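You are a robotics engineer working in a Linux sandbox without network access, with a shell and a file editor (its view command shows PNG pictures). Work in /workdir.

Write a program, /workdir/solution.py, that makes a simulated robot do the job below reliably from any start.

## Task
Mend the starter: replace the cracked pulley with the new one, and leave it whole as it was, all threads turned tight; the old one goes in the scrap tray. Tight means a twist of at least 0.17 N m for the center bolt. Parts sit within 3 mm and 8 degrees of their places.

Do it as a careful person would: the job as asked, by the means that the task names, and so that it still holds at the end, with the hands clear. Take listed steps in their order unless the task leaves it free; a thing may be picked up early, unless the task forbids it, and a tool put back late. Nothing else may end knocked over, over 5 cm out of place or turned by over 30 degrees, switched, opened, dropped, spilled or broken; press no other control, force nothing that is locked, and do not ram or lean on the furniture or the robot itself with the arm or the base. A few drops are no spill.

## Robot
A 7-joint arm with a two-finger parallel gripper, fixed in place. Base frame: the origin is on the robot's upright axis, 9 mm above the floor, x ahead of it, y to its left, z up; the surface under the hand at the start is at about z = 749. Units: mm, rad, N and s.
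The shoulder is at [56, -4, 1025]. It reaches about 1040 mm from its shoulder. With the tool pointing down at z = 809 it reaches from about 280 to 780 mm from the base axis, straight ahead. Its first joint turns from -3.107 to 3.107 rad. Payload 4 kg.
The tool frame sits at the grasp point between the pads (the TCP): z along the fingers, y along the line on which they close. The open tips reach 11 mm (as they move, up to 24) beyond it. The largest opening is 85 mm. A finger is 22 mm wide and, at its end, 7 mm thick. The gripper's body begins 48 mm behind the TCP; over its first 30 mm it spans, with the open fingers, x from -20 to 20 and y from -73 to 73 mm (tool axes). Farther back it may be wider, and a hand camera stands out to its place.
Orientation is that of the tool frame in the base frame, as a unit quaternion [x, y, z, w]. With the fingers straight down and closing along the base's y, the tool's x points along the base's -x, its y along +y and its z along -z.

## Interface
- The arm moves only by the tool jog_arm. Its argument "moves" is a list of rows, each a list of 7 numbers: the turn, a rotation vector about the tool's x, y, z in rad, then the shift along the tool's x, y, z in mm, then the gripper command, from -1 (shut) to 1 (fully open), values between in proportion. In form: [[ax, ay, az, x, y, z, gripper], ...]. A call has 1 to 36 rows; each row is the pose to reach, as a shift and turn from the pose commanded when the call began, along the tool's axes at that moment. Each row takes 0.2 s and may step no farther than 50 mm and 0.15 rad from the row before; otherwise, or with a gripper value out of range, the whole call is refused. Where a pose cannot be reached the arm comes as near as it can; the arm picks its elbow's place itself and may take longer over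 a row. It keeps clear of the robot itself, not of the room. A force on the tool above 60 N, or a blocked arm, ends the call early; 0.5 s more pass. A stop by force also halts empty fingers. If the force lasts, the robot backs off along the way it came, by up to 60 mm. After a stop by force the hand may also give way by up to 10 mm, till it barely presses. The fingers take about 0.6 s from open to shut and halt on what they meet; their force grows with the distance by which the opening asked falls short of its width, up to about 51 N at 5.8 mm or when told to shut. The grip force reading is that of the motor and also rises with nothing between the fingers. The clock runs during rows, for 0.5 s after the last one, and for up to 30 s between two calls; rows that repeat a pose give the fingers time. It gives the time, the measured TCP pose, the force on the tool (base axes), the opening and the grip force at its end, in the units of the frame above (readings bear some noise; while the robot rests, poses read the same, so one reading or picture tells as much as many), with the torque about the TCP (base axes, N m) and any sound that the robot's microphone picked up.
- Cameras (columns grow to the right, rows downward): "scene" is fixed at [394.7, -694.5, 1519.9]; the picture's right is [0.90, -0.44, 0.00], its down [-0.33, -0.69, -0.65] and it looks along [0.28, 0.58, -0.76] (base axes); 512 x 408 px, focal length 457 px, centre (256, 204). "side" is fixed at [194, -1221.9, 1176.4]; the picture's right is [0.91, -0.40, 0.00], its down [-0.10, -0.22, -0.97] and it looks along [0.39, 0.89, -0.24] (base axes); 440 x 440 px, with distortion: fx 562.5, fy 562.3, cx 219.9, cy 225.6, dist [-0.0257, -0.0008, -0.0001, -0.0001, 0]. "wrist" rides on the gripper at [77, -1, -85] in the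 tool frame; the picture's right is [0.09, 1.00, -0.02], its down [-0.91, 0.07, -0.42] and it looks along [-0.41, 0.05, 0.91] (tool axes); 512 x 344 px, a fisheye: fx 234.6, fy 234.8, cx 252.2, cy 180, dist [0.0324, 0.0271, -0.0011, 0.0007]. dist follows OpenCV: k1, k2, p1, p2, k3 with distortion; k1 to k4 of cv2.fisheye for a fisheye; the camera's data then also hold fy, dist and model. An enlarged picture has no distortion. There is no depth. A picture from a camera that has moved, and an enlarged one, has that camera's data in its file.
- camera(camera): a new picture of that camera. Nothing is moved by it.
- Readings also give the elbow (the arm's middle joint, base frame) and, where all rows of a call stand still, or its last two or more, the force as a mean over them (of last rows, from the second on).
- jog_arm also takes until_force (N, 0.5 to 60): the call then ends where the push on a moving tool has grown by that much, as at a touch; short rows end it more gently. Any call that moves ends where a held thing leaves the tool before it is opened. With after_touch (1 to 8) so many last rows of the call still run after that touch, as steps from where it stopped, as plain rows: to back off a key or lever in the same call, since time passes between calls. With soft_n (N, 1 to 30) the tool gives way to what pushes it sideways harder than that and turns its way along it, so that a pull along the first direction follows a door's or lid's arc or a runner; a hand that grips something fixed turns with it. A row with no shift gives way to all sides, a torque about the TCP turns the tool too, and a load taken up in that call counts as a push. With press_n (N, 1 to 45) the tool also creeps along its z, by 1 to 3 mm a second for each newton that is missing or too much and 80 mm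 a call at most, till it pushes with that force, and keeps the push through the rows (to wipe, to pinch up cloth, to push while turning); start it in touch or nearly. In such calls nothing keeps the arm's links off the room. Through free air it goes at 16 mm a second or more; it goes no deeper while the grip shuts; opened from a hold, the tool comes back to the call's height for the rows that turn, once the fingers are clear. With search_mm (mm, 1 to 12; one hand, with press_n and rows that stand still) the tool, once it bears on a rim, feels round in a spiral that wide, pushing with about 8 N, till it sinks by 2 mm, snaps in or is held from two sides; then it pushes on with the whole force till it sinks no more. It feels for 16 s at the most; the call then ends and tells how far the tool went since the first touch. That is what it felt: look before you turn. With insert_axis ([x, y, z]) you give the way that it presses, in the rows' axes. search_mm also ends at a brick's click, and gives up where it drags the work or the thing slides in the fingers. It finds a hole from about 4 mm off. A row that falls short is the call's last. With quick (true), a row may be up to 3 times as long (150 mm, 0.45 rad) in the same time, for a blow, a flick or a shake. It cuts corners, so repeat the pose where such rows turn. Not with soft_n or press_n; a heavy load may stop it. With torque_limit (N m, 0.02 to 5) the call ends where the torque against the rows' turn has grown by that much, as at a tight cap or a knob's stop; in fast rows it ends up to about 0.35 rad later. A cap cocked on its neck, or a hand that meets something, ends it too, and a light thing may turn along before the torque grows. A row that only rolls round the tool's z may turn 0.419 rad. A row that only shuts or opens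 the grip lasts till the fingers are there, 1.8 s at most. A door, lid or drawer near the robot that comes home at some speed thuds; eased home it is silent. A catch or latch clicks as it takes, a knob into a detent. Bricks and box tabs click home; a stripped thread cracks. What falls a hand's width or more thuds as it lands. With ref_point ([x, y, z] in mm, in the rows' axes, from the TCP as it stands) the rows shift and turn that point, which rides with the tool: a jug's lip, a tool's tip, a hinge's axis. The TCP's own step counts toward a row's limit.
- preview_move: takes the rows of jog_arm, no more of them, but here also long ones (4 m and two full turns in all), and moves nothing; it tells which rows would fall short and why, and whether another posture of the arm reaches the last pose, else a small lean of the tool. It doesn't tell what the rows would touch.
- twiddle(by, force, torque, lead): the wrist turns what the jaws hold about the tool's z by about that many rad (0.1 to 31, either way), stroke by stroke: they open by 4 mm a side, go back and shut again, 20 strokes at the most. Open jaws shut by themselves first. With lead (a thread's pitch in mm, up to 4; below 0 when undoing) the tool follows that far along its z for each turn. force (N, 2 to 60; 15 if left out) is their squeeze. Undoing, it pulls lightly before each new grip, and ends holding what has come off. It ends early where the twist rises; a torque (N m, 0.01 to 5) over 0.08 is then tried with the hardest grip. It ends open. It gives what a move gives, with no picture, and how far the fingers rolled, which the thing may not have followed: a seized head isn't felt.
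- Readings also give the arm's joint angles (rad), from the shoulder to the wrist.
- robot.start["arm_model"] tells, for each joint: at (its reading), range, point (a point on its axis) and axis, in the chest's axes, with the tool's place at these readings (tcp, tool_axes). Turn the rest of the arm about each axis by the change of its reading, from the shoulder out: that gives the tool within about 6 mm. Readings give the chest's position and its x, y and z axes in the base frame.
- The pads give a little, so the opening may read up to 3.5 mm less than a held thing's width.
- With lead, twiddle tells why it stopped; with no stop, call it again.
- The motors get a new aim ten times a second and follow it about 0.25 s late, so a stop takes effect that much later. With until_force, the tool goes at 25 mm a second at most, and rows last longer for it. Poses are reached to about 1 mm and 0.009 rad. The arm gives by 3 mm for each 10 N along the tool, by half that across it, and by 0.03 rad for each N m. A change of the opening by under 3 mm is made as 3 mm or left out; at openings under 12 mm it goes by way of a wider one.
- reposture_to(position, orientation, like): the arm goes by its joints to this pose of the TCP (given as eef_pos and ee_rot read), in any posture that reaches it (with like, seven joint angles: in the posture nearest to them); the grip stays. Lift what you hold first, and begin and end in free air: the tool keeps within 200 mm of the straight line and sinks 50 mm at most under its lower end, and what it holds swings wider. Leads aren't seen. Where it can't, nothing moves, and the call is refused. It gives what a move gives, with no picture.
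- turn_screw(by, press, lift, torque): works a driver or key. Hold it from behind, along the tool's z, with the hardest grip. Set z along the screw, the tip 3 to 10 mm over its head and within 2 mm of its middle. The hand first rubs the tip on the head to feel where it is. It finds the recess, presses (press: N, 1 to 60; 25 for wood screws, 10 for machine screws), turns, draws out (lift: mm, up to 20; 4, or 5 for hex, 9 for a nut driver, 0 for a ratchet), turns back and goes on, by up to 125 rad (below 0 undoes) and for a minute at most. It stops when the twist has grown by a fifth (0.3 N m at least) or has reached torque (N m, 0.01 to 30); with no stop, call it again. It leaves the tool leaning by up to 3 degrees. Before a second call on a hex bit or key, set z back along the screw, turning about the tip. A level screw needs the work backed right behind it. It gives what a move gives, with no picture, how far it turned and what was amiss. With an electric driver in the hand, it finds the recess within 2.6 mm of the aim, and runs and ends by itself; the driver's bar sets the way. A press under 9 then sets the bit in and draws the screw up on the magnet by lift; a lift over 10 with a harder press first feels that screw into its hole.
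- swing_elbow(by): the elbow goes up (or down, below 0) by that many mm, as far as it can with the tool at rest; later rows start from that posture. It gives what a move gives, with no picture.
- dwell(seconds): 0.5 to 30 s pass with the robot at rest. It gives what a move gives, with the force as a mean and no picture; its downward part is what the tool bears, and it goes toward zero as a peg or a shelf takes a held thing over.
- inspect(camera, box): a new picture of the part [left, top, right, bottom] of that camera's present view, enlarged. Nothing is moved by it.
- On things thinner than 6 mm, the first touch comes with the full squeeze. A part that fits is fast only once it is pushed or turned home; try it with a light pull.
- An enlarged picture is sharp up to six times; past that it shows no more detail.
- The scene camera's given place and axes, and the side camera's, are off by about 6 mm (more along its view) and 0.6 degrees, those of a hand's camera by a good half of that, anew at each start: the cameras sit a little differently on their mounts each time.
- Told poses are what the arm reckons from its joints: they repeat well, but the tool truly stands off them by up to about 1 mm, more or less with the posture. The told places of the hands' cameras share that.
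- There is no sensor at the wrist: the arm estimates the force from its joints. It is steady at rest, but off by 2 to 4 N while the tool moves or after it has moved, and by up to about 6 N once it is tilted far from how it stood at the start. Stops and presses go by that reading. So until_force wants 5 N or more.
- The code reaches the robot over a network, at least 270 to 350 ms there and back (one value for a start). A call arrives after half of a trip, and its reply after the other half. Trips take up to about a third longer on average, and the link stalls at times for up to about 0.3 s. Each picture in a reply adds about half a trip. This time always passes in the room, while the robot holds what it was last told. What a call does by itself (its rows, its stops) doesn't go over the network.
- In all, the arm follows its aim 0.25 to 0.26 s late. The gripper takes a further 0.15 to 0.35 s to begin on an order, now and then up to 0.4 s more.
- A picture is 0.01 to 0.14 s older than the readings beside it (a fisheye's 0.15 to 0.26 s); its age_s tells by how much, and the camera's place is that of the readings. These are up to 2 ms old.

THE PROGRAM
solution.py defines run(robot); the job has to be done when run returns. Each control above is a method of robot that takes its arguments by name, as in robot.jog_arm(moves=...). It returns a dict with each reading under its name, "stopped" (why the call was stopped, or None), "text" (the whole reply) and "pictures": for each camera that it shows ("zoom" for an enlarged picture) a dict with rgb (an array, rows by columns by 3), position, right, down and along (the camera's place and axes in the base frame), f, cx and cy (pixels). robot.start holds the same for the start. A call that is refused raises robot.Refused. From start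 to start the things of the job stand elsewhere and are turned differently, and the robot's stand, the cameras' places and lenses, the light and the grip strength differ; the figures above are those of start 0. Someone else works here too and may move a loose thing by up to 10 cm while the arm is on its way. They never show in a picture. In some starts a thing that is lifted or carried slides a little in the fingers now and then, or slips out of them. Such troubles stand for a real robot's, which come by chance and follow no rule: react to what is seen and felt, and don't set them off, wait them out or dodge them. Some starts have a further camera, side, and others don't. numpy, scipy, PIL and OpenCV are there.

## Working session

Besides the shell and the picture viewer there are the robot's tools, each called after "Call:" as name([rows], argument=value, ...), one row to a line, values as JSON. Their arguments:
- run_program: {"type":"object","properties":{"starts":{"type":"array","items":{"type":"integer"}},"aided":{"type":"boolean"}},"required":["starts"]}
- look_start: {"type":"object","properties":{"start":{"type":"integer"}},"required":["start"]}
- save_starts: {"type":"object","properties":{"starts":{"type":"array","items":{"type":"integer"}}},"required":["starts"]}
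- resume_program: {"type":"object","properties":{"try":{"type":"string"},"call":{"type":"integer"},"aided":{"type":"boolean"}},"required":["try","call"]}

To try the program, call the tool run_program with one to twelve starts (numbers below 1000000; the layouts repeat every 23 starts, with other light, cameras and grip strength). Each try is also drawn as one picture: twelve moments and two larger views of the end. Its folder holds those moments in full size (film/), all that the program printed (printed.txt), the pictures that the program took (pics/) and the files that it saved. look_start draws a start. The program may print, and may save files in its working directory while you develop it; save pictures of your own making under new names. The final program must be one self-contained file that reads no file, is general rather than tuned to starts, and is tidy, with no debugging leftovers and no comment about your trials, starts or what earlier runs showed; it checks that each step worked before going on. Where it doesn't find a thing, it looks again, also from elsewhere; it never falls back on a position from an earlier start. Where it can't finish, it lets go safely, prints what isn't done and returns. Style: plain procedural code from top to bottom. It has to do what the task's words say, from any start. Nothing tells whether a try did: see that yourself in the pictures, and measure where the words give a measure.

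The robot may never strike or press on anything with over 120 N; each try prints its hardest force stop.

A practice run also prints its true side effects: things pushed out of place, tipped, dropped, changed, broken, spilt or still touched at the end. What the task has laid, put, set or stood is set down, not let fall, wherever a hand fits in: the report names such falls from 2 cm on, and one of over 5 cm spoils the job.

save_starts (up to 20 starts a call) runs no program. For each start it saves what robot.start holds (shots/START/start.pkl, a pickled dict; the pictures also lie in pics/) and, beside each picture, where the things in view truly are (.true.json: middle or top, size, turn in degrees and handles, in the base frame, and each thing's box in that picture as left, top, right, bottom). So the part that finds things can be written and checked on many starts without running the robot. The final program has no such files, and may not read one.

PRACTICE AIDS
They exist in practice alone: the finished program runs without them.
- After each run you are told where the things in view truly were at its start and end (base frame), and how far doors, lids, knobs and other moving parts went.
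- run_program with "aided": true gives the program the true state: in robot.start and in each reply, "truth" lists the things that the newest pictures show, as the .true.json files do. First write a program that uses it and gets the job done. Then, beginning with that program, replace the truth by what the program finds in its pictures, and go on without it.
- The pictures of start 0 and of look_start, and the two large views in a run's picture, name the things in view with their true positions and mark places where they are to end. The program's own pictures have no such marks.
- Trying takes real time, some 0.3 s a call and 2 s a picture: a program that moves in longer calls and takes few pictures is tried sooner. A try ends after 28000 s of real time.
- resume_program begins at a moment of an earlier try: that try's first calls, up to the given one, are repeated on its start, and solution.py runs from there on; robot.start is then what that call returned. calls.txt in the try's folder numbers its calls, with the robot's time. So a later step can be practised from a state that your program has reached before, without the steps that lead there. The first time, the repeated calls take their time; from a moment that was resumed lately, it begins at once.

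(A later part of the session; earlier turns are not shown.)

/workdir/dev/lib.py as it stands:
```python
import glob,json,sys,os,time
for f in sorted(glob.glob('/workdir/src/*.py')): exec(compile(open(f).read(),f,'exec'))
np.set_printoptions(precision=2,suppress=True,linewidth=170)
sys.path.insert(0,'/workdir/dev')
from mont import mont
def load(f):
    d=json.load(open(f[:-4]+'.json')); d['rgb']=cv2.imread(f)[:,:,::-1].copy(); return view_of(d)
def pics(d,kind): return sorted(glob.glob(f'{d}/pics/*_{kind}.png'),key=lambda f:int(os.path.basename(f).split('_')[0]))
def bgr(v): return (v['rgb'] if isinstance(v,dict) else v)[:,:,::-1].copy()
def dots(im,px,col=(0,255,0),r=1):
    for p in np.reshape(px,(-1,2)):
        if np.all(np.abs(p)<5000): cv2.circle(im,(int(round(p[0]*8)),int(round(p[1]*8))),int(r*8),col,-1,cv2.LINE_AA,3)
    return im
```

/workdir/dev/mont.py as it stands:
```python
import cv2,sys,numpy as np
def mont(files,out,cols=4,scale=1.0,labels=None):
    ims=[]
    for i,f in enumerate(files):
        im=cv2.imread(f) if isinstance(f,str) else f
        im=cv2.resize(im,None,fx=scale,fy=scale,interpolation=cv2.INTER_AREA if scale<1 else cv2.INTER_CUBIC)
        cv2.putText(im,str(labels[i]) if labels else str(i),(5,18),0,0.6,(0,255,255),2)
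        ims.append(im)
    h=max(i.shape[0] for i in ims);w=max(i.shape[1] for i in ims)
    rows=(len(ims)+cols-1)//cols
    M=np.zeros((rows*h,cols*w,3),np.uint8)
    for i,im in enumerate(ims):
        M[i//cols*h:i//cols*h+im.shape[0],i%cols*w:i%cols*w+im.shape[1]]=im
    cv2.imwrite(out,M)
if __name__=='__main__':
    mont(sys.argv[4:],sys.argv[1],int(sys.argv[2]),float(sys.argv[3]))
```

Call:
run_program(starts=[103,106,111,112,113,114,115,116,117,118,119,120], aided=true)

```text
start 103: the program ran to its end; ended at 1178 s after 423 calls; force stops 0; side effects: none; picture: runs/017_start103/film.png
truly, at the start (base frame, mm): new pulley middle [656.0, 207.0, 807.0], turned 89.0 degrees; starter pawl middle [672.0, -125.0, 839.0], turned -79.0 degrees; starter pawl middle [652.0, -51.0, 839.0], turned 101.0 degrees; pawl retainer middle [662.0, -88.0, 855.0], turned -79.0 degrees; center bolt middle [662.0, -88.0, 859.0], turned -79.0 degrees; cracked pulley middle [662.0, -88.0, 833.0], turned -79.0 degrees; scrap tray top [704.0, -341.0, 796.0], turned -54.0 degrees; mineral spirits bottle middle [462.0, -330.0, 918.0], turned 102.0 degrees; spray can middle [477.0, 125.0, 893.0], turned -150.0 degrees; scrap tray middle [704.0, -341.0, 803.0], turned -54.0 degrees
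truly, at the end (base frame, mm): new pulley middle [662.0, -88.0, 833.0], turned 100.0 degrees; starter pawl middle [672.0, -124.0, 839.0], turned -80.0 degrees; starter pawl middle [653.0, -51.0, 839.0], turned 100.0 degrees; pawl retainer middle [661.0, -88.0, 855.0], turned -79.0 degrees; center bolt middle [662.0, -88.0, 859.0], turned -63.0 degrees; cracked pulley middle [704.0, -341.0, 811.0], turned -118.0 degrees; scrap tray top [704.0, -341.0, 796.0], turned -54.0 degrees; mineral spirits bottle middle [462.0, -330.0, 918.0], turned 102.0 degrees; scrap tray middle [704.0, -341.0, 803.0], turned -54.0 degrees
The starter is mended and the cracked pulley lies in the scrap tray.

start 106: the program ran to its end; ended at 1349 s after 464 calls; force stops 0; side effects: none; picture: runs/017_start106/film.png
truly, at the start (base frame, mm): new pulley middle [304.0, -477.0, 753.0], turned -85.0 degrees; starter pawl middle [544.0, -439.0, 784.0], turned -102.0 degrees; starter pawl middle [553.0, -369.0, 784.0], turned 78.0 degrees; pawl retainer middle [548.0, -404.0, 799.0], turned -102.0 degrees; center bolt middle [548.0, -404.0, 803.0], turned -102.0 degrees; cracked pulley middle [548.0, -404.0, 778.0], turned -102.0 degrees; scrap tray top [713.0, -98.0, 742.0], turned -73.0 degrees
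truly, at the end (base frame, mm): new pulley middle [549.0, -404.0, 778.0], turned -103.0 degrees; starter pawl middle [544.0, -439.0, 784.0], turned -102.0 degrees; starter pawl middle [554.0, -370.0, 784.0], turned 78.0 degrees; pawl retainer middle [549.0, -404.0, 799.0], turned -102.0 degrees; center bolt middle [548.0, -404.0, 803.0], turned -56.0 degrees; cracked pulley middle [713.0, -98.0, 757.0], turned -99.0 degrees; scrap tray top [713.0, -98.0, 742.0], turned -73.0 degrees; scrap tray middle [713.0, -98.0, 749.0], turned -73.0 degrees; cover gasket middle [698.0, 146.0, 747.0], turned -102.0 degrees; spark plug middle [596.0, 235.0, 786.0], turned -102.0 degrees; cover bolt middle [605.0, 280.0, 760.0], turned -102.0 degrees; valve cover middle [784.0, 302.0, 773.0], turned -91.0 degrees
The starter is mended and the cracked pulley lies in the scrap tray.

start 111: the program ran to its end; ended at 1163 s after 380 calls; force stops 0; side effects: none; picture: runs/017_start111/film.png
truly, at the start (base frame, mm): new pulley middle [679.0, -387.0, 764.0], turned -180.0 degrees; starter pawl middle [671.0, -258.0, 795.0], turned -84.0 degrees; starter pawl middle [658.0, -189.0, 795.0], turned 96.0 degrees; pawl retainer middle [665.0, -223.0, 809.0], turned -84.0 degrees; center bolt middle [665.0, -223.0, 814.0], turned -84.0 degrees; cracked pulley middle [665.0, -223.0, 788.0], turned -84.0 degrees; scrap tray top [580.0, 5.0, 753.0], turned -109.0 degrees; scrap tray middle [580.0, 5.0, 760.0], turned -109.0 degrees; mineral spirits bottle middle [345.0, -206.0, 867.0], turned 34.0 degrees; spark plug middle [509.0, 412.0, 796.0], turned -84.0 degrees; cover gasket middle [637.0, 356.0, 762.0], turned -84.0 degrees
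truly, at the end (base frame, mm): new pulley middle [665.0, -224.0, 788.0], turned -83.0 degrees; starter pawl middle [671.0, -258.0, 795.0], turned -83.0 degrees; starter pawl middle [658.0, -189.0, 795.0], turned 97.0 degrees; pawl retainer middle [664.0, -223.0, 809.0], turned -81.0 degrees; center bolt middle [665.0, -223.0, 814.0], turned 20.0 degrees; cracked pulley middle [579.0, 5.0, 768.0], turned -67.0 degrees; scrap tray top [580.0, 5.0, 753.0], turned -109.0 degrees; scrap tray middle [580.0, 5.0, 760.0], turned -109.0 degrees; mineral spirits bottle middle [345.0, -206.0, 867.0], turned 34.0 degrees; cover gasket middle [637.0, 356.0, 762.0], turned -84.0 degrees; leaflet middle [903.0, -166.0, 876.0], turned -94.0 degrees; spark plug middle [509.0, 412.0, 796.0], turned -84.0 degrees
The starter is mended and the cracked pulley lies in the scrap tray.

start 112: the program ran to its end; ended at 1199 s after 429 calls; force stops 0; side effects: none; picture: runs/017_start112/film.png
truly, at the start (base frame, mm): new pulley middle [272.0, -670.0, 818.0], turned -154.0 degrees; starter pawl middle [386.0, -567.0, 848.0], turned -148.0 degrees; starter pawl middle [447.0, -521.0, 848.0], turned 32.0 degrees; pawl retainer middle [417.0, -544.0, 863.0], turned -148.0 degrees; center bolt middle [417.0, -544.0, 867.0], turned -148.0 degrees; cracked pulley middle [417.0, -544.0, 842.0], turned -148.0 degrees; scrap tray top [615.0, -353.0, 807.0], turned -168.0 degrees
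truly, at the end (base frame, mm): new pulley middle [417.0, -544.0, 842.0], turned -148.0 degrees; starter pawl middle [387.0, -567.0, 848.0], turned -147.0 degrees; starter pawl middle [448.0, -521.0, 848.0], turned 31.0 degrees; pawl retainer middle [417.0, -545.0, 863.0], turned -125.0 degrees; center bolt middle [417.0, -544.0, 867.0], turned -122.0 degrees; cracked pulley middle [615.0, -353.0, 822.0], turned -123.0 degrees; scrap tray top [615.0, -353.0, 807.0], turned -168.0 degrees; scrap tray middle [615.0, -353.0, 814.0], turned -168.0 degrees
The starter is mended and the cracked pulley lies in the scrap tray.

start 113: the program ran to its end; ended at 946 s after 382 calls; force stops 0; side effects: none; picture: runs/017_start113/film.png
truly, at the start (base frame, mm): new pulley middle [643.0, -349.0, 752.0], turned 37.0 degrees; starter pawl middle [690.0, -202.0, 785.0], turned -81.0 degrees; starter pawl middle [673.0, -129.0, 785.0], turned 99.0 degrees; pawl retainer middle [682.0, -165.0, 801.0], turned -81.0 degrees; center bolt middle [682.0, -165.0, 805.0], turned -81.0 degrees; cracked pulley middle [682.0, -165.0, 778.0], turned -81.0 degrees; scrap tray top [676.0, 228.0, 741.0], turned -82.0 degrees; paint can middle [411.0, -137.0, 813.0], turned 17.0 degrees
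truly, at the end (base frame, mm): new pulley middle [682.0, -166.0, 778.0], turned 99.0 degrees; starter pawl middle [690.0, -202.0, 785.0], turned -82.0 degrees; starter pawl middle [673.0, -130.0, 785.0], turned 99.0 degrees; pawl retainer middle [682.0, -166.0, 801.0], turned -125.0 degrees; center bolt middle [651.0, 51.0, 745.0], turned -3.0 degrees; cracked pulley middle [497.0, -521.0, 752.0], turned -117.0 degrees; scrap tray top [676.0, 228.0, 741.0], turned -82.0 degrees; leaflet middle [959.0, -166.0, 865.0], turned -89.0 degrees; paint can middle [411.0, -137.0, 813.0], turned 17.0 degrees
Stopped, because the center bolt is not in its hole. Not done: tightening the center bolt; laying the cracked pulley in the scrap tray

start 114: the program ran to its end; ended at 565 s after 190 calls; force stops 0; side effects: none; picture: runs/017_start114/film.png
truly, at the start (base frame, mm): new pulley middle [587.0, 110.0, 756.0], turned -10.0 degrees; starter pawl middle [657.0, -206.0, 784.0], turned -88.0 degrees; starter pawl middle [650.0, -143.0, 784.0], turned 92.0 degrees; pawl retainer middle [654.0, -175.0, 798.0], turned -88.0 degrees; center bolt middle [654.0, -175.0, 801.0], turned -88.0 degrees; cracked pulley middle [654.0, -175.0, 778.0], turned -88.0 degrees; scrap tray top [615.0, -427.0, 747.0], turned -68.0 degrees
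truly, at the end (base frame, mm): new pulley middle [587.0, 110.0, 756.0], turned -10.0 degrees; starter pawl middle [539.0, -19.0, 748.0], turned -2.0 degrees; starter pawl middle [474.0, -99.0, 748.0], turned 26.0 degrees; friction spring middle [504.0, -295.0, 748.0], turned -99.0 degrees; pawl retainer middle [478.0, -184.0, 750.0], turned -112.0 degrees; center bolt middle [478.0, -184.0, 755.0], turned -171.0 degrees; cracked pulley middle [653.0, -175.0, 778.0], turned -88.0 degrees; scrap tray top [615.0, -427.0, 747.0], turned -68.0 degrees; leaflet middle [878.0, -169.0, 868.0], turned -100.0 degrees; scrap tray middle [615.0, -427.0, 753.0], turned -68.0 degrees
Stopped, because the second pawl is nowhere to be seen. Not done: taking off the retainer, the spring, the pawls and the cracked pulley; fitting the new pulley; putting the pawls, the spring and the retainer back; tightening the center bolt; laying the cracked pulley in the scrap tray

start 115: the program ran to its end; ended at 1440 s after 533 calls; force stops 0; side effects: none; picture: runs/017_start115/film.png
truly, at the start (base frame, mm): new pulley middle [638.0, -400.0, 764.0], turned 13.0 degrees; starter pawl middle [666.0, -261.0, 795.0], turned -93.0 degrees; starter pawl middle [665.0, -189.0, 795.0], turned 87.0 degrees; pawl retainer middle [665.0, -225.0, 810.0], turned -93.0 degrees; center bolt middle [665.0, -225.0, 814.0], turned -93.0 degrees; cracked pulley middle [665.0, -225.0, 789.0], turned -93.0 degrees; scrap tray top [683.0, 39.0, 753.0], turned -73.0 degrees; paint can middle [412.0, -184.0, 826.0], turned 20.0 degrees
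truly, at the end (base frame, mm): new pulley middle [665.0, -225.0, 789.0], turned 88.0 degrees; starter pawl middle [667.0, -261.0, 795.0], turned -91.0 degrees; starter pawl middle [664.0, -190.0, 795.0], turned 88.0 degrees; pawl retainer middle [665.0, -225.0, 810.0], turned 135.0 degrees; center bolt middle [665.0, -225.0, 815.0], turned -171.0 degrees; cracked pulley middle [683.0, 39.0, 768.0], turned -42.0 degrees; scrap tray top [683.0, 39.0, 753.0], turned -73.0 degrees; spray can middle [473.0, 48.0, 846.0], turned 155.0 degrees; scrap tray middle [683.0, 39.0, 760.0], turned -73.0 degrees; paint can middle [412.0, -184.0, 826.0], turned 20.0 degrees; cover gasket middle [737.0, 360.0, 762.0], turned -93.0 degrees; spark plug middle [607.0, 437.0, 798.0], turned -93.0 degrees; leaflet middle [993.0, -155.0, 878.0], turned -90.0 degrees
The starter is mended and the cracked pulley lies in the scrap tray.

start 116: the program ran to its end; ended at 940 s after 389 calls; force stops 0; side effects: none; picture: runs/017_start116/film.png
truly, at the start (base frame, mm): new pulley middle [566.0, -95.0, 725.0], turned -33.0 degrees; starter pawl middle [778.0, -40.0, 754.0], turned -77.0 degrees; starter pawl middle [759.0, 23.0, 754.0], turned 103.0 degrees; pawl retainer middle [768.0, -9.0, 768.0], turned -77.0 degrees; center bolt middle [768.0, -9.0, 772.0], turned -77.0 degrees; cracked pulley middle [768.0, -9.0, 748.0], turned -77.0 degrees; scrap tray top [649.0, 221.0, 715.0], turned -60.0 degrees; scrap tray middle [649.0, 221.0, 722.0], turned -60.0 degrees; paint can middle [358.0, 398.0, 788.0], turned -45.0 degrees
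truly, at the end (base frame, mm): new pulley middle [768.0, -9.0, 748.0], turned -78.0 degrees; starter pawl middle [777.0, -40.0, 754.0], turned -78.0 degrees; starter pawl middle [759.0, 23.0, 754.0], turned 103.0 degrees; friction spring middle [769.0, -9.0, 767.0], turned -78.0 degrees; pawl retainer middle [461.0, 37.0, 718.0], turned -99.0 degrees; center bolt middle [462.0, 37.0, 724.0], turned 133.0 degrees; cracked pulley middle [448.0, 161.0, 725.0], turned -45.0 degrees; scrap tray top [649.0, 221.0, 715.0], turned -60.0 degrees; leaflet middle [1025.0, -36.0, 840.0], turned -83.0 degrees; scrap tray middle [649.0, 221.0, 722.0], turned -60.0 degrees
Stopped, because the retainer is nowhere to be seen. Not done: putting the pawls, the spring and the retainer back; tightening the center bolt; laying the cracked pulley in the scrap tray

start 117: the program ran to its end; ended at 1288 s after 414 calls; force stops 0; side effects: none; picture: runs/017_start117/film.png
truly, at the start (base frame, mm): new pulley middle [624.0, -391.0, 773.0], turned 9.0 degrees; starter pawl middle [706.0, -231.0, 806.0], turned -82.0 degrees; starter pawl middle [690.0, -158.0, 806.0], turned 98.0 degrees; pawl retainer middle [698.0, -195.0, 822.0], turned -82.0 degrees; center bolt middle [698.0, -195.0, 826.0], turned -82.0 degrees; cracked pulley middle [698.0, -195.0, 799.0], turned -82.0 degrees; scrap tray top [719.0, 98.0, 762.0], turned -75.0 degrees; brake fluid bottle middle [493.0, -68.0, 867.0], turned 141.0 degrees; paint can middle [386.0, -259.0, 834.0], turned -15.0 degrees; scrap tray middle [719.0, 98.0, 769.0], turned -75.0 degrees
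truly, at the end (base frame, mm): new pulley middle [698.0, -195.0, 799.0], turned 98.0 degrees; starter pawl middle [706.0, -231.0, 806.0], turned -82.0 degrees; starter pawl middle [689.0, -158.0, 806.0], turned 98.0 degrees; pawl retainer middle [698.0, -195.0, 822.0], turned -82.0 degrees; center bolt middle [698.0, -195.0, 826.0], turned 37.0 degrees; cracked pulley middle [719.0, 99.0, 777.0], turned -104.0 degrees; scrap tray top [719.0, 98.0, 762.0], turned -75.0 degrees; scrap tray middle [719.0, 98.0, 769.0], turned -75.0 degrees; brake fluid bottle middle [493.0, -68.0, 867.0], turned 141.0 degrees; spray can middle [967.0, 125.0, 853.0], turned -77.0 degrees; cover gasket middle [654.0, 388.0, 770.0], turned -82.0 degrees; spark plug middle [511.0, 438.0, 803.0], turned -82.0 degrees
The starter is mended and the cracked pulley lies in the scrap tray.

start 118: the program ran to its end; ended at 662 s after 240 calls; force stops 0; side effects: none; picture: runs/017_start118/film.png
truly, at the start (base frame, mm): new pulley middle [460.0, -494.0, 809.0], turned 84.0 degrees; starter pawl middle [602.0, -391.0, 840.0], turned -99.0 degrees; starter pawl middle [608.0, -319.0, 840.0], turned 81.0 degrees; pawl retainer middle [605.0, -355.0, 855.0], turned -99.0 degrees; center bolt middle [605.0, -355.0, 859.0], turned -99.0 degrees; cracked pulley middle [605.0, -355.0, 834.0], turned -99.0 degrees; scrap tray top [679.0, 62.0, 798.0], turned -56.0 degrees
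truly, at the end (base frame, mm): new pulley middle [587.0, -369.0, 867.0], turned 89.0 degrees; starter pawl middle [339.0, -421.0, 800.0], turned -124.0 degrees; starter pawl middle [684.0, -120.0, 800.0], turned 102.0 degrees; friction spring middle [625.0, -180.0, 800.0], turned -93.0 degrees; pawl retainer middle [415.0, -325.0, 801.0], turned -118.0 degrees; center bolt middle [414.0, -325.0, 807.0], turned -109.0 degrees; cracked pulley middle [299.0, -560.0, 809.0], turned -134.0 degrees; scrap tray top [679.0, 62.0, 798.0], turned -56.0 degrees; chain lube can middle [449.0, -68.0, 887.0], turned 117.0 degrees; leaflet middle [846.0, -515.0, 934.0], turned -112.0 degrees
Stopped, because the new pulley is nowhere to be seen. Not done: fitting the new pulley; putting the pawls, the spring and the retainer back; tightening the center bolt; laying the cracked pulley in the scrap tray

start 119: the program ran to its end; ended at 592 s after 197 calls; force stops 0; side effects: none; picture: runs/017_start119/film.png
truly, at the start (base frame, mm): new pulley middle [638.0, -324.0, 743.0], turned -13.0 degrees; starter pawl middle [661.0, -70.0, 772.0], turned 86.0 degrees; pawl retainer middle [661.0, -103.0, 786.0], turned -94.0 degrees; center bolt middle [661.0, -103.0, 789.0], turned -94.0 degrees; cracked pulley middle [661.0, -103.0, 766.0], turned -94.0 degrees; scrap tray top [615.0, 124.0, 733.0], turned -92.0 degrees; scrap tray middle [615.0, 124.0, 740.0], turned -92.0 degrees
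truly, at the end (base frame, mm): new pulley middle [638.0, -324.0, 743.0], turned -13.0 degrees; starter pawl middle [447.0, -213.0, 735.0], turned -119.0 degrees; starter pawl middle [475.0, 12.0, 735.0], turned 92.0 degrees; friction spring middle [526.0, -248.0, 735.0], turned -122.0 degrees; pawl retainer middle [481.0, -103.0, 736.0], turned -111.0 degrees; center bolt middle [481.0, -102.0, 741.0], turned 90.0 degrees; cracked pulley middle [643.0, -117.0, 792.0], turned -95.0 degrees; scrap tray top [615.0, 124.0, 733.0], turned -92.0 degrees; scrap tray middle [615.0, 124.0, 740.0], turned -92.0 degrees; leaflet middle [962.0, -157.0, 855.0], turned -95.0 degrees
Stopped, because the old pulley is nowhere to be seen. Not done: taking off the retainer, the spring, the pawls and the cracked pulley; fitting the new pulley; putting the pawls, the spring and the retainer back; tightening the center bolt; laying the cracked pulley in the scrap tray

start 120: the program ran to its end; ended at 1093 s after 373 calls; force stops 0; side effects: none; picture: runs/017_start120/film.png
truly, at the start (base frame, mm): new pulley middle [614.0, 350.0, 735.0], turned 138.0 degrees; starter pawl middle [655.0, 76.0, 766.0], turned -85.0 degrees; starter pawl middle [643.0, 148.0, 766.0], turned 95.0 degrees; pawl retainer middle [649.0, 112.0, 781.0], turned -85.0 degrees; center bolt middle [649.0, 112.0, 785.0], turned -85.0 degrees; cracked pulley middle [649.0, 112.0, 759.0], turned -85.0 degrees; scrap tray top [574.0, -142.0, 724.0], turned -106.0 degrees; spray can middle [378.0, 71.0, 824.0], turned 172.0 degrees; chain lube can middle [426.0, 241.0, 812.0], turned 65.0 degrees; scrap tray middle [574.0, -142.0, 731.0], turned -106.0 degrees; leaflet middle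 [910.0, 83.0, 858.0], turned -92.0 degrees
truly, at the end (base frame, mm): new pulley middle [649.0, 113.0, 759.0], turned 95.0 degrees; starter pawl middle [656.0, 77.0, 766.0], turned -86.0 degrees; starter pawl middle [644.0, 149.0, 766.0], turned 95.0 degrees; pawl retainer middle [649.0, 113.0, 781.0], turned -85.0 degrees; center bolt middle [649.0, 112.0, 785.0], turned -28.0 degrees; cracked pulley middle [575.0, -139.0, 739.0], turned -105.0 degrees; scrap tray top [574.0, -142.0, 724.0], turned -106.0 degrees; scrap tray middle [574.0, -142.0, 731.0], turned -106.0 degrees; spray can middle [378.0, 71.0, 824.0], turned 172.0 degrees; chain lube can middle [426.0, 241.0, 812.0], turned 65.0 degrees; leaflet middle [910.0, 83.0, 858.0], turned -92.0 degrees
truly, parts that move: brown parts box lid flap turns from 90 (shut) to 0 (open) degrees: 0 at the start, 0 to 0 on the way, 0 at the end
The starter is mended and the cracked pulley lies in the scrap tray.
```

```bash
cd /workdir; sed -i "s/elif w\[1\]=='bolt': out.append(f'b{nums\[1\]:.1f}')/elif w[1]=='bolt': pass/; s/elif w\[1\].isupper(): out.append(' '.join(w\[1:\])\[:80\])/elif w[1].isupper(): out.append(' '.join(w[1:])[:20] if w[1] not in ('SEARCH','TROUBLE') else w[1][:4])/" dev/sum.py; python3 dev/sum.py 017 | cut -c1-520; for s in 114 116 118 119; do echo; grep '#' runs/017_start$s/log.txt | tail -9 | head -5 | cut -c1-150; done
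```

```text
103 OK :: cal4/4 h1.034 s1.083 off |ret |spr |fir |sec |old DROP 186 64 SEAR |old |new DROP 39 77 SEAR #32new=0.0 |new #38fir=0.0 #39fir=0.0 SEAR |fir |sec |spr |ret TIGHT |old
106 OK :: cal4/2 h0.981 s1.008 off |ret DROP 138 51 SEAR |ret |spr |fir |sec L2 p0:1 |old DROP 152 49 SEAR |old |new DROP 62 73 SEAR #35new=0.0 |new |fir L8 p0:0 #44sec=0.0 #45sec=0.0 SEAR |sec L11 p0:11 p2:5 p3.5:1 |spr |ret TIGHT |old DROP 315 41 SEAR #60old=0.59 |old
111 OK :: cal4/2 h0.98 s1.001 off |ret DROP 215 42 SEAR |spr |fir |sec |old DROP 226 58 SEAR #26old=0.57 |old |new |fir |sec |spr SEAR |ret TIGHT |old
112 OK :: cal4/2 h0.95 s1.084 off |ret DROP 53 73 SEAR #8ret=0.0 |ret |spr |fir |sec |old |new |fir #38sec=0.0 #39sec=0.0 SEAR #40sec=0.0 |sec L1 p0:1 |spr |ret DROP 8 73 SEAR #50ret=0.18 |ret TIGHT |old DROP 230 40 SEAR |old
113 Stopped, because the center bolt is not in its hole :: cal4/4 h1.043 s1.064 off |ret |spr |fir |sec |old DROP 163 64 SEAR |old |new DROP 68 78 SEAR #32new=0.0 |new |fir(W0.0) STUCK SEAR #39fir=0.0 |fir |sec L4 p0:0 |spr |ret DROP 52 78 SEAR #52ret=0.0 |ret TROU
114 Stopped, because the second pawl is nowhere to be seen :: cal4/1 h0.874 s0.905 off |ret |spr |fir |sec <500.6'stopped in row 17: the held thing left the tool; the commanded pose is now the measured one'] [473.3, -82.1, > SEAR #21sec=0.55 #23sec=0.49 #26sec=0.51 #29sec=0.53 #32sec=0.0 #34sec=0.55 TROU
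115 OK :: cal4/2 h0.995 s1.02 off |ret DROP 190 54 SEAR |ret |spr |fir |sec |old DROP 230 58 SEAR |old |new |fir |sec #41slid |spr(W0.0) STUCK SEAR #44spr=0.05 |spr |ret DROP 1 78 SEAR #51ret=0.43 #52ret=0.58 |ret(W0.0) STUCK SEAR #55ret=0.42 #56ret=0.57 #58ret=0.59 |ret(W0.0) STUCK SEAR #59ret=0.43 #61ret=0.43 #63ret=0.4 #64ret=0.38 #65ret=0.0 #66ret=0.26 #69ret=0.57 |ret(W0.0) STUCK off SEAR #70ret=0.27 #71ret=0.25 #72ret=0.31 #73ret=0.0 #76ret=0.58 BLOCKED [ 0.09 -1.71 SEAR #77ret=0.0 |ret TIGHT |old
116 Stopped, because the retainer is nowhere to be seen :: cal4/2 h0.907 s0.937 off |ret DROP 140 51 SEAR |ret |spr |fir |sec |old DROP 108 60 SEAR #29old=0.28 |old |new DROP 102 63 SEAR |new #42fir=0.0 #43fir=0.0 SEAR |fir |sec |spr(W0.0) STUCK SEAR #53spr=0.0 |spr L2 p0:2 p2:2 p3.5:1 |ret DROP 6 68 SEAR #60ret=0.0 #61ret=0.0 #62ret=0.0 #63ret=0.0 #64ret=0.0 #65ret=0.0 #66ret=0.0 TROU RETAINER_SEAT, S["re
117 OK :: cal4/3 h1.035 s1.07 off |ret |spr |fir |sec |old DROP 280 51 SEAR |old |new DROP 117 67 SEAR |new |fir |sec L1 p0:1 p2:1 p3.5:1 |spr |ret TIGHT |old
118 Stopped, because the new pulley is nowhere to be seen :: cal4/4 h0.99 s1.017 off |ret DROP 156 48 SEAR |ret |spr |fir |sec |old |new DROP 12 77 SEAR #32new=0.32 #33new=0.41 #34new=0.41 #35new=0.42 #36new=0.0 #37new=0.42 #38new=0.46 TROU
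119 Stopped, because the old pulley is nowhere to be seen :: cal4/4 h0.907 s0.934 off |ret |spr |fir L1 p0:1 |sec |old DROP 29 69 SEAR #25old=0.43 #26old=0.46 #27old=0.49 #28old=0.39 #29old=0.55 #30old=0.45 #31old=0.44 TROU
120 OK :: cal4/6 h0.978 s1.037 off |ret |spr |fir |sec |old |new |fir L9 p0:1 |sec L10 p0:9 p2:0 |spr |ret TIGHT |old DROP 265 41 SEAR

530.3 #27 see second pawl [477.14 -95.28 764.72] -63.7 7.4 sup 0.65 err [ 3.14  3.72 23.72] -89.7 tilt 90
533.4 #28 see second pawl [474.92 -98.91 755.62] 116.7 5.8 sup 0.65 err [ 0.92  0.09 14.62] 90.7 tilt 90
537.3 #29 stereo second pawl [474.72 -98.86 747.66] 116.4 9.6 sup 0.53 err [0.72 0.14 6.66] 90.4 tilt 90
542.0 #30 see second pawl [448.18 -99.84 784.3 ] -65.0 13.8 sup 0.61 err [-25.82  -0.84  43.3 ] -91.0 tilt 90
545.8 #31 see second pawl [534.5   -4.83 784.44] -1.3 1.6 sup 0.62 err [-4.5  14.17 41.44] 0.7 tilt 0

882.2 #58 see spring [768.21  -8.74 761.3 ] -1.4 0.0 sup 0.8 err [ 0.21  0.26 -0.7 ]  tilt 0
887.4 #59 see retainer [553.92  61.21 711.19] 7.1 0.0 sup 1.0 err [ 0.92 -0.79 -0.81]  tilt 0
919.2 #60 see retainer [762.66  -6.63 736.81] 0.0 0.0 sup 0.0 err [301.66 -43.63  24.81]  tilt 0
922.5 #61 see retainer [762.66  -6.63 736.81] 0.0 0.0 sup 0.0 err [301.66 -43.63  24.81]  tilt 0
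925.6 #62 see retainer [762.66  -6.63 736.81] 0.0 0.0 sup 0.0 err [301.66 -43.63  24.81]  tilt 0

599.3 #30 see empty housing [ 604.26 -355.66  819.24] -0.0 0.0 sup 1.0
605.4 #31 see new pulley [ 459.77 -494.93  794.17] 84.2 0.0 sup 1.0 err [-0.23 -0.93  0.17] 0.2 tilt 0
633.1 #32 see new pulley [ 591.6  -352.37  836.53] 47.6 2.7 sup 0.32 err [ 4.6  16.63 27.53] -41.4 tilt 33
637.5 #33 see new pulley [ 589.53 -365.58  852.66] 89.3 2.8 sup 0.41 err [ 2.53  3.42 43.66] 0.3 tilt 33
642.6 #34 see new pulley [ 589.29 -366.13  852.83] 87.5 3.7 sup 0.41 err [ 2.29  2.87 43.83] -1.5 tilt 33

536.6 #23 see old pulley [ 660.98 -102.62  752.37] 86.1 0.0 sup 0.89 err [-0.02 -0.62  0.37] 0.1 tilt 0
538.8 #24 see old pulley [ 660.74 -102.85  752.12] 86.1 0.0 sup 0.89 err [-0.26 -0.85  0.12] 0.1 tilt 0
562.9 #25 see old pulley [ 660.75 -110.81  782.69] 112.8 6.7 sup 0.43 err [17.75  6.19 52.69] 27.8 tilt 44
567.3 #26 see old pulley [ 657.89 -107.33  787.16] 166.5 1.9 sup 0.46 err [14.89  9.67 57.16] 81.5 tilt 44
571.9 #27 see old pulley [ 657.52 -109.58  786.8 ] 165.5 2.5 sup 0.49 err [14.52  7.42 56.8 ] 80.5 tilt 44
```

```bash
cd /workdir/dev; python3 - <<'EOF'
from lib import *
def z(s,i): return pics(f'/workdir/runs/017_start{s}','zoom')[i]
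items=[(114,28),(118,33),(119,26),(115,52),(115,78),(113,53),(103,38),(103,40),(113,39),(116,53)]
mont([z(*a) for a in items],'a.png',5,.62,[str(a) for a in items])
EOF
grep -h -B3 -A3 '#38 see first' ../runs/017_start103/log.txt | cut -c1-150; grep -h 'see first' ../runs/017_start113/log.txt | cut -c1-150;  grep -h 'see spring' ../runs/017_start116/log.txt | cut -c1-150; grep -h '#41' ../runs/017_start115/log.txt | cut -c1-150
```

```text
665.3 lowered [ 0.64 -0.18 -0.39] [1.1, 0.4, -0.2]
673.4 #37 see new pulley [662.11 -88.03 816.99] -79.8 0.0 sup 0.86 err [ 0.11 -0.03 -0.01] 0.2 tilt 0
673.4 at? new pulley [ 0.56 -0.14  0.05] -0.005
681.7 #38 see first pawl [616.29  77.87 791.1 ] 0.0 0.0 sup 0.0 err [-54.71 -17.13   0.1 ] -83.0 tilt 0
687.9 #39 see first pawl [616.29  77.87 791.1 ] 0.0 0.0 sup 0.0 err [-54.71 -17.13   0.1 ] -83.0 tilt 0
687.9 SEARCH first pawl
694.0 #40 see first pawl [670.55  94.38 790.32] 82.7 1.0 sup 0.96 err [-0.45 -0.62 -0.68] -0.3 tilt 0
437.2 #15 see first pawl [ 689.73 -201.89  778.65] -81.1 0.0 sup 0.99 err [-0.27  0.11 -0.35] -0.1 tilt 0
437.2 #16 see first pawl [ 689.74 -201.85  778.65] -81.1 0.0 sup 1.0 err [-0.26  0.15 -0.35] -0.1 tilt 0
473.9 #18 see first pawl [ 506.69 -320.45  736.38] -103.0 0.0 sup 1.0 err [-0.31  0.55 -0.62] -0.0 tilt 0
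697.0 #38 see first pawl [ 502.93 -322.71  736.38] -109.7 0.0 sup 0.99 err [-0.07  0.29 -0.62] -0.7 tilt 0
715.1 #39 see first pawl [ 502.93 -322.71  765.57] 0.0 0.0 sup 0.0 err [-23.07 -81.71  28.57] 83.0 tilt 0
723.0 #40 see first pawl [ 526.55 -240.74  735.68] -84.0 1.6 sup 0.96 err [ 0.55  0.26 -1.32] -1.0 tilt 0
728.6 #41 see first pawl [ 525.1  -239.83  735.47] -83.6 3.6 sup 1.0 err [-0.9   1.17 -1.53] -0.6 tilt 0
768.0 #44 see first pawl [ 689.77 -202.75  778.61] -81.4 0.0 sup 1.0 err [-0.23 -0.75 -0.39] -0.4 tilt 0
409.9 #13 see spring [768.35  -9.71 761.3 ] 0.0 0.0 sup 0.82 err [ 0.35 -0.71 -0.7 ]  tilt 0
411.9 #14 see spring [768.38  -9.69 761.3 ] 0.0 0.0 sup 0.82 err [ 0.38 -0.69 -0.7 ]  tilt 0
445.2 #16 see spring [ 662.62 -188.85  711.41] -17.4 0.0 sup 0.75 err [-0.38 -0.85 -0.59]  tilt 0
795.2 #52 see spring [ 663.34 -189.1   711.41] -17.4 0.0 sup 0.83 err [ 0.34 -1.1  -0.59]  tilt 0
813.5 #53 see spring [ 663.34 -189.1   736.81] 0.0 0.0 sup 0.0 err [-74.66  11.9   24.81]  tilt 0
816.7 #54 see spring [ 739.27 -202.18  709.44] -17.4 6.6 sup 0.82 err [ 1.27 -1.18 -2.56]  tilt 0
820.7 #55 see spring [ 736.9  -201.63  706.17] -17.4 5.7 sup 0.83 err [-1.1  -0.63 -5.83]  tilt 0
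882.2 #58 see spring [768.21  -8.74 761.3 ] -1.4 0.0 sup 0.8 err [ 0.21  0.26 -0.7 ]  tilt 0
785.9 #41 held second pawl [ 665.73 -260.59  822.78] -92.5 0.3 sup 0.71 err [ 0.73  0.41 -0.22] -0.5 tilt 0
785.9 #41 slid second pawl [ 665.07 -260.62  822.07] -92.6 0.5 sup 0.98 err [ 0.07  0.38 -0.93] -0.6 tilt 0
785.9 #41 slid second pawl [ 665.44 -260.64  822.52] -92.6 0.9 sup 0.98 err [ 0.44  0.36 -0.48] -0.6 tilt 0
```

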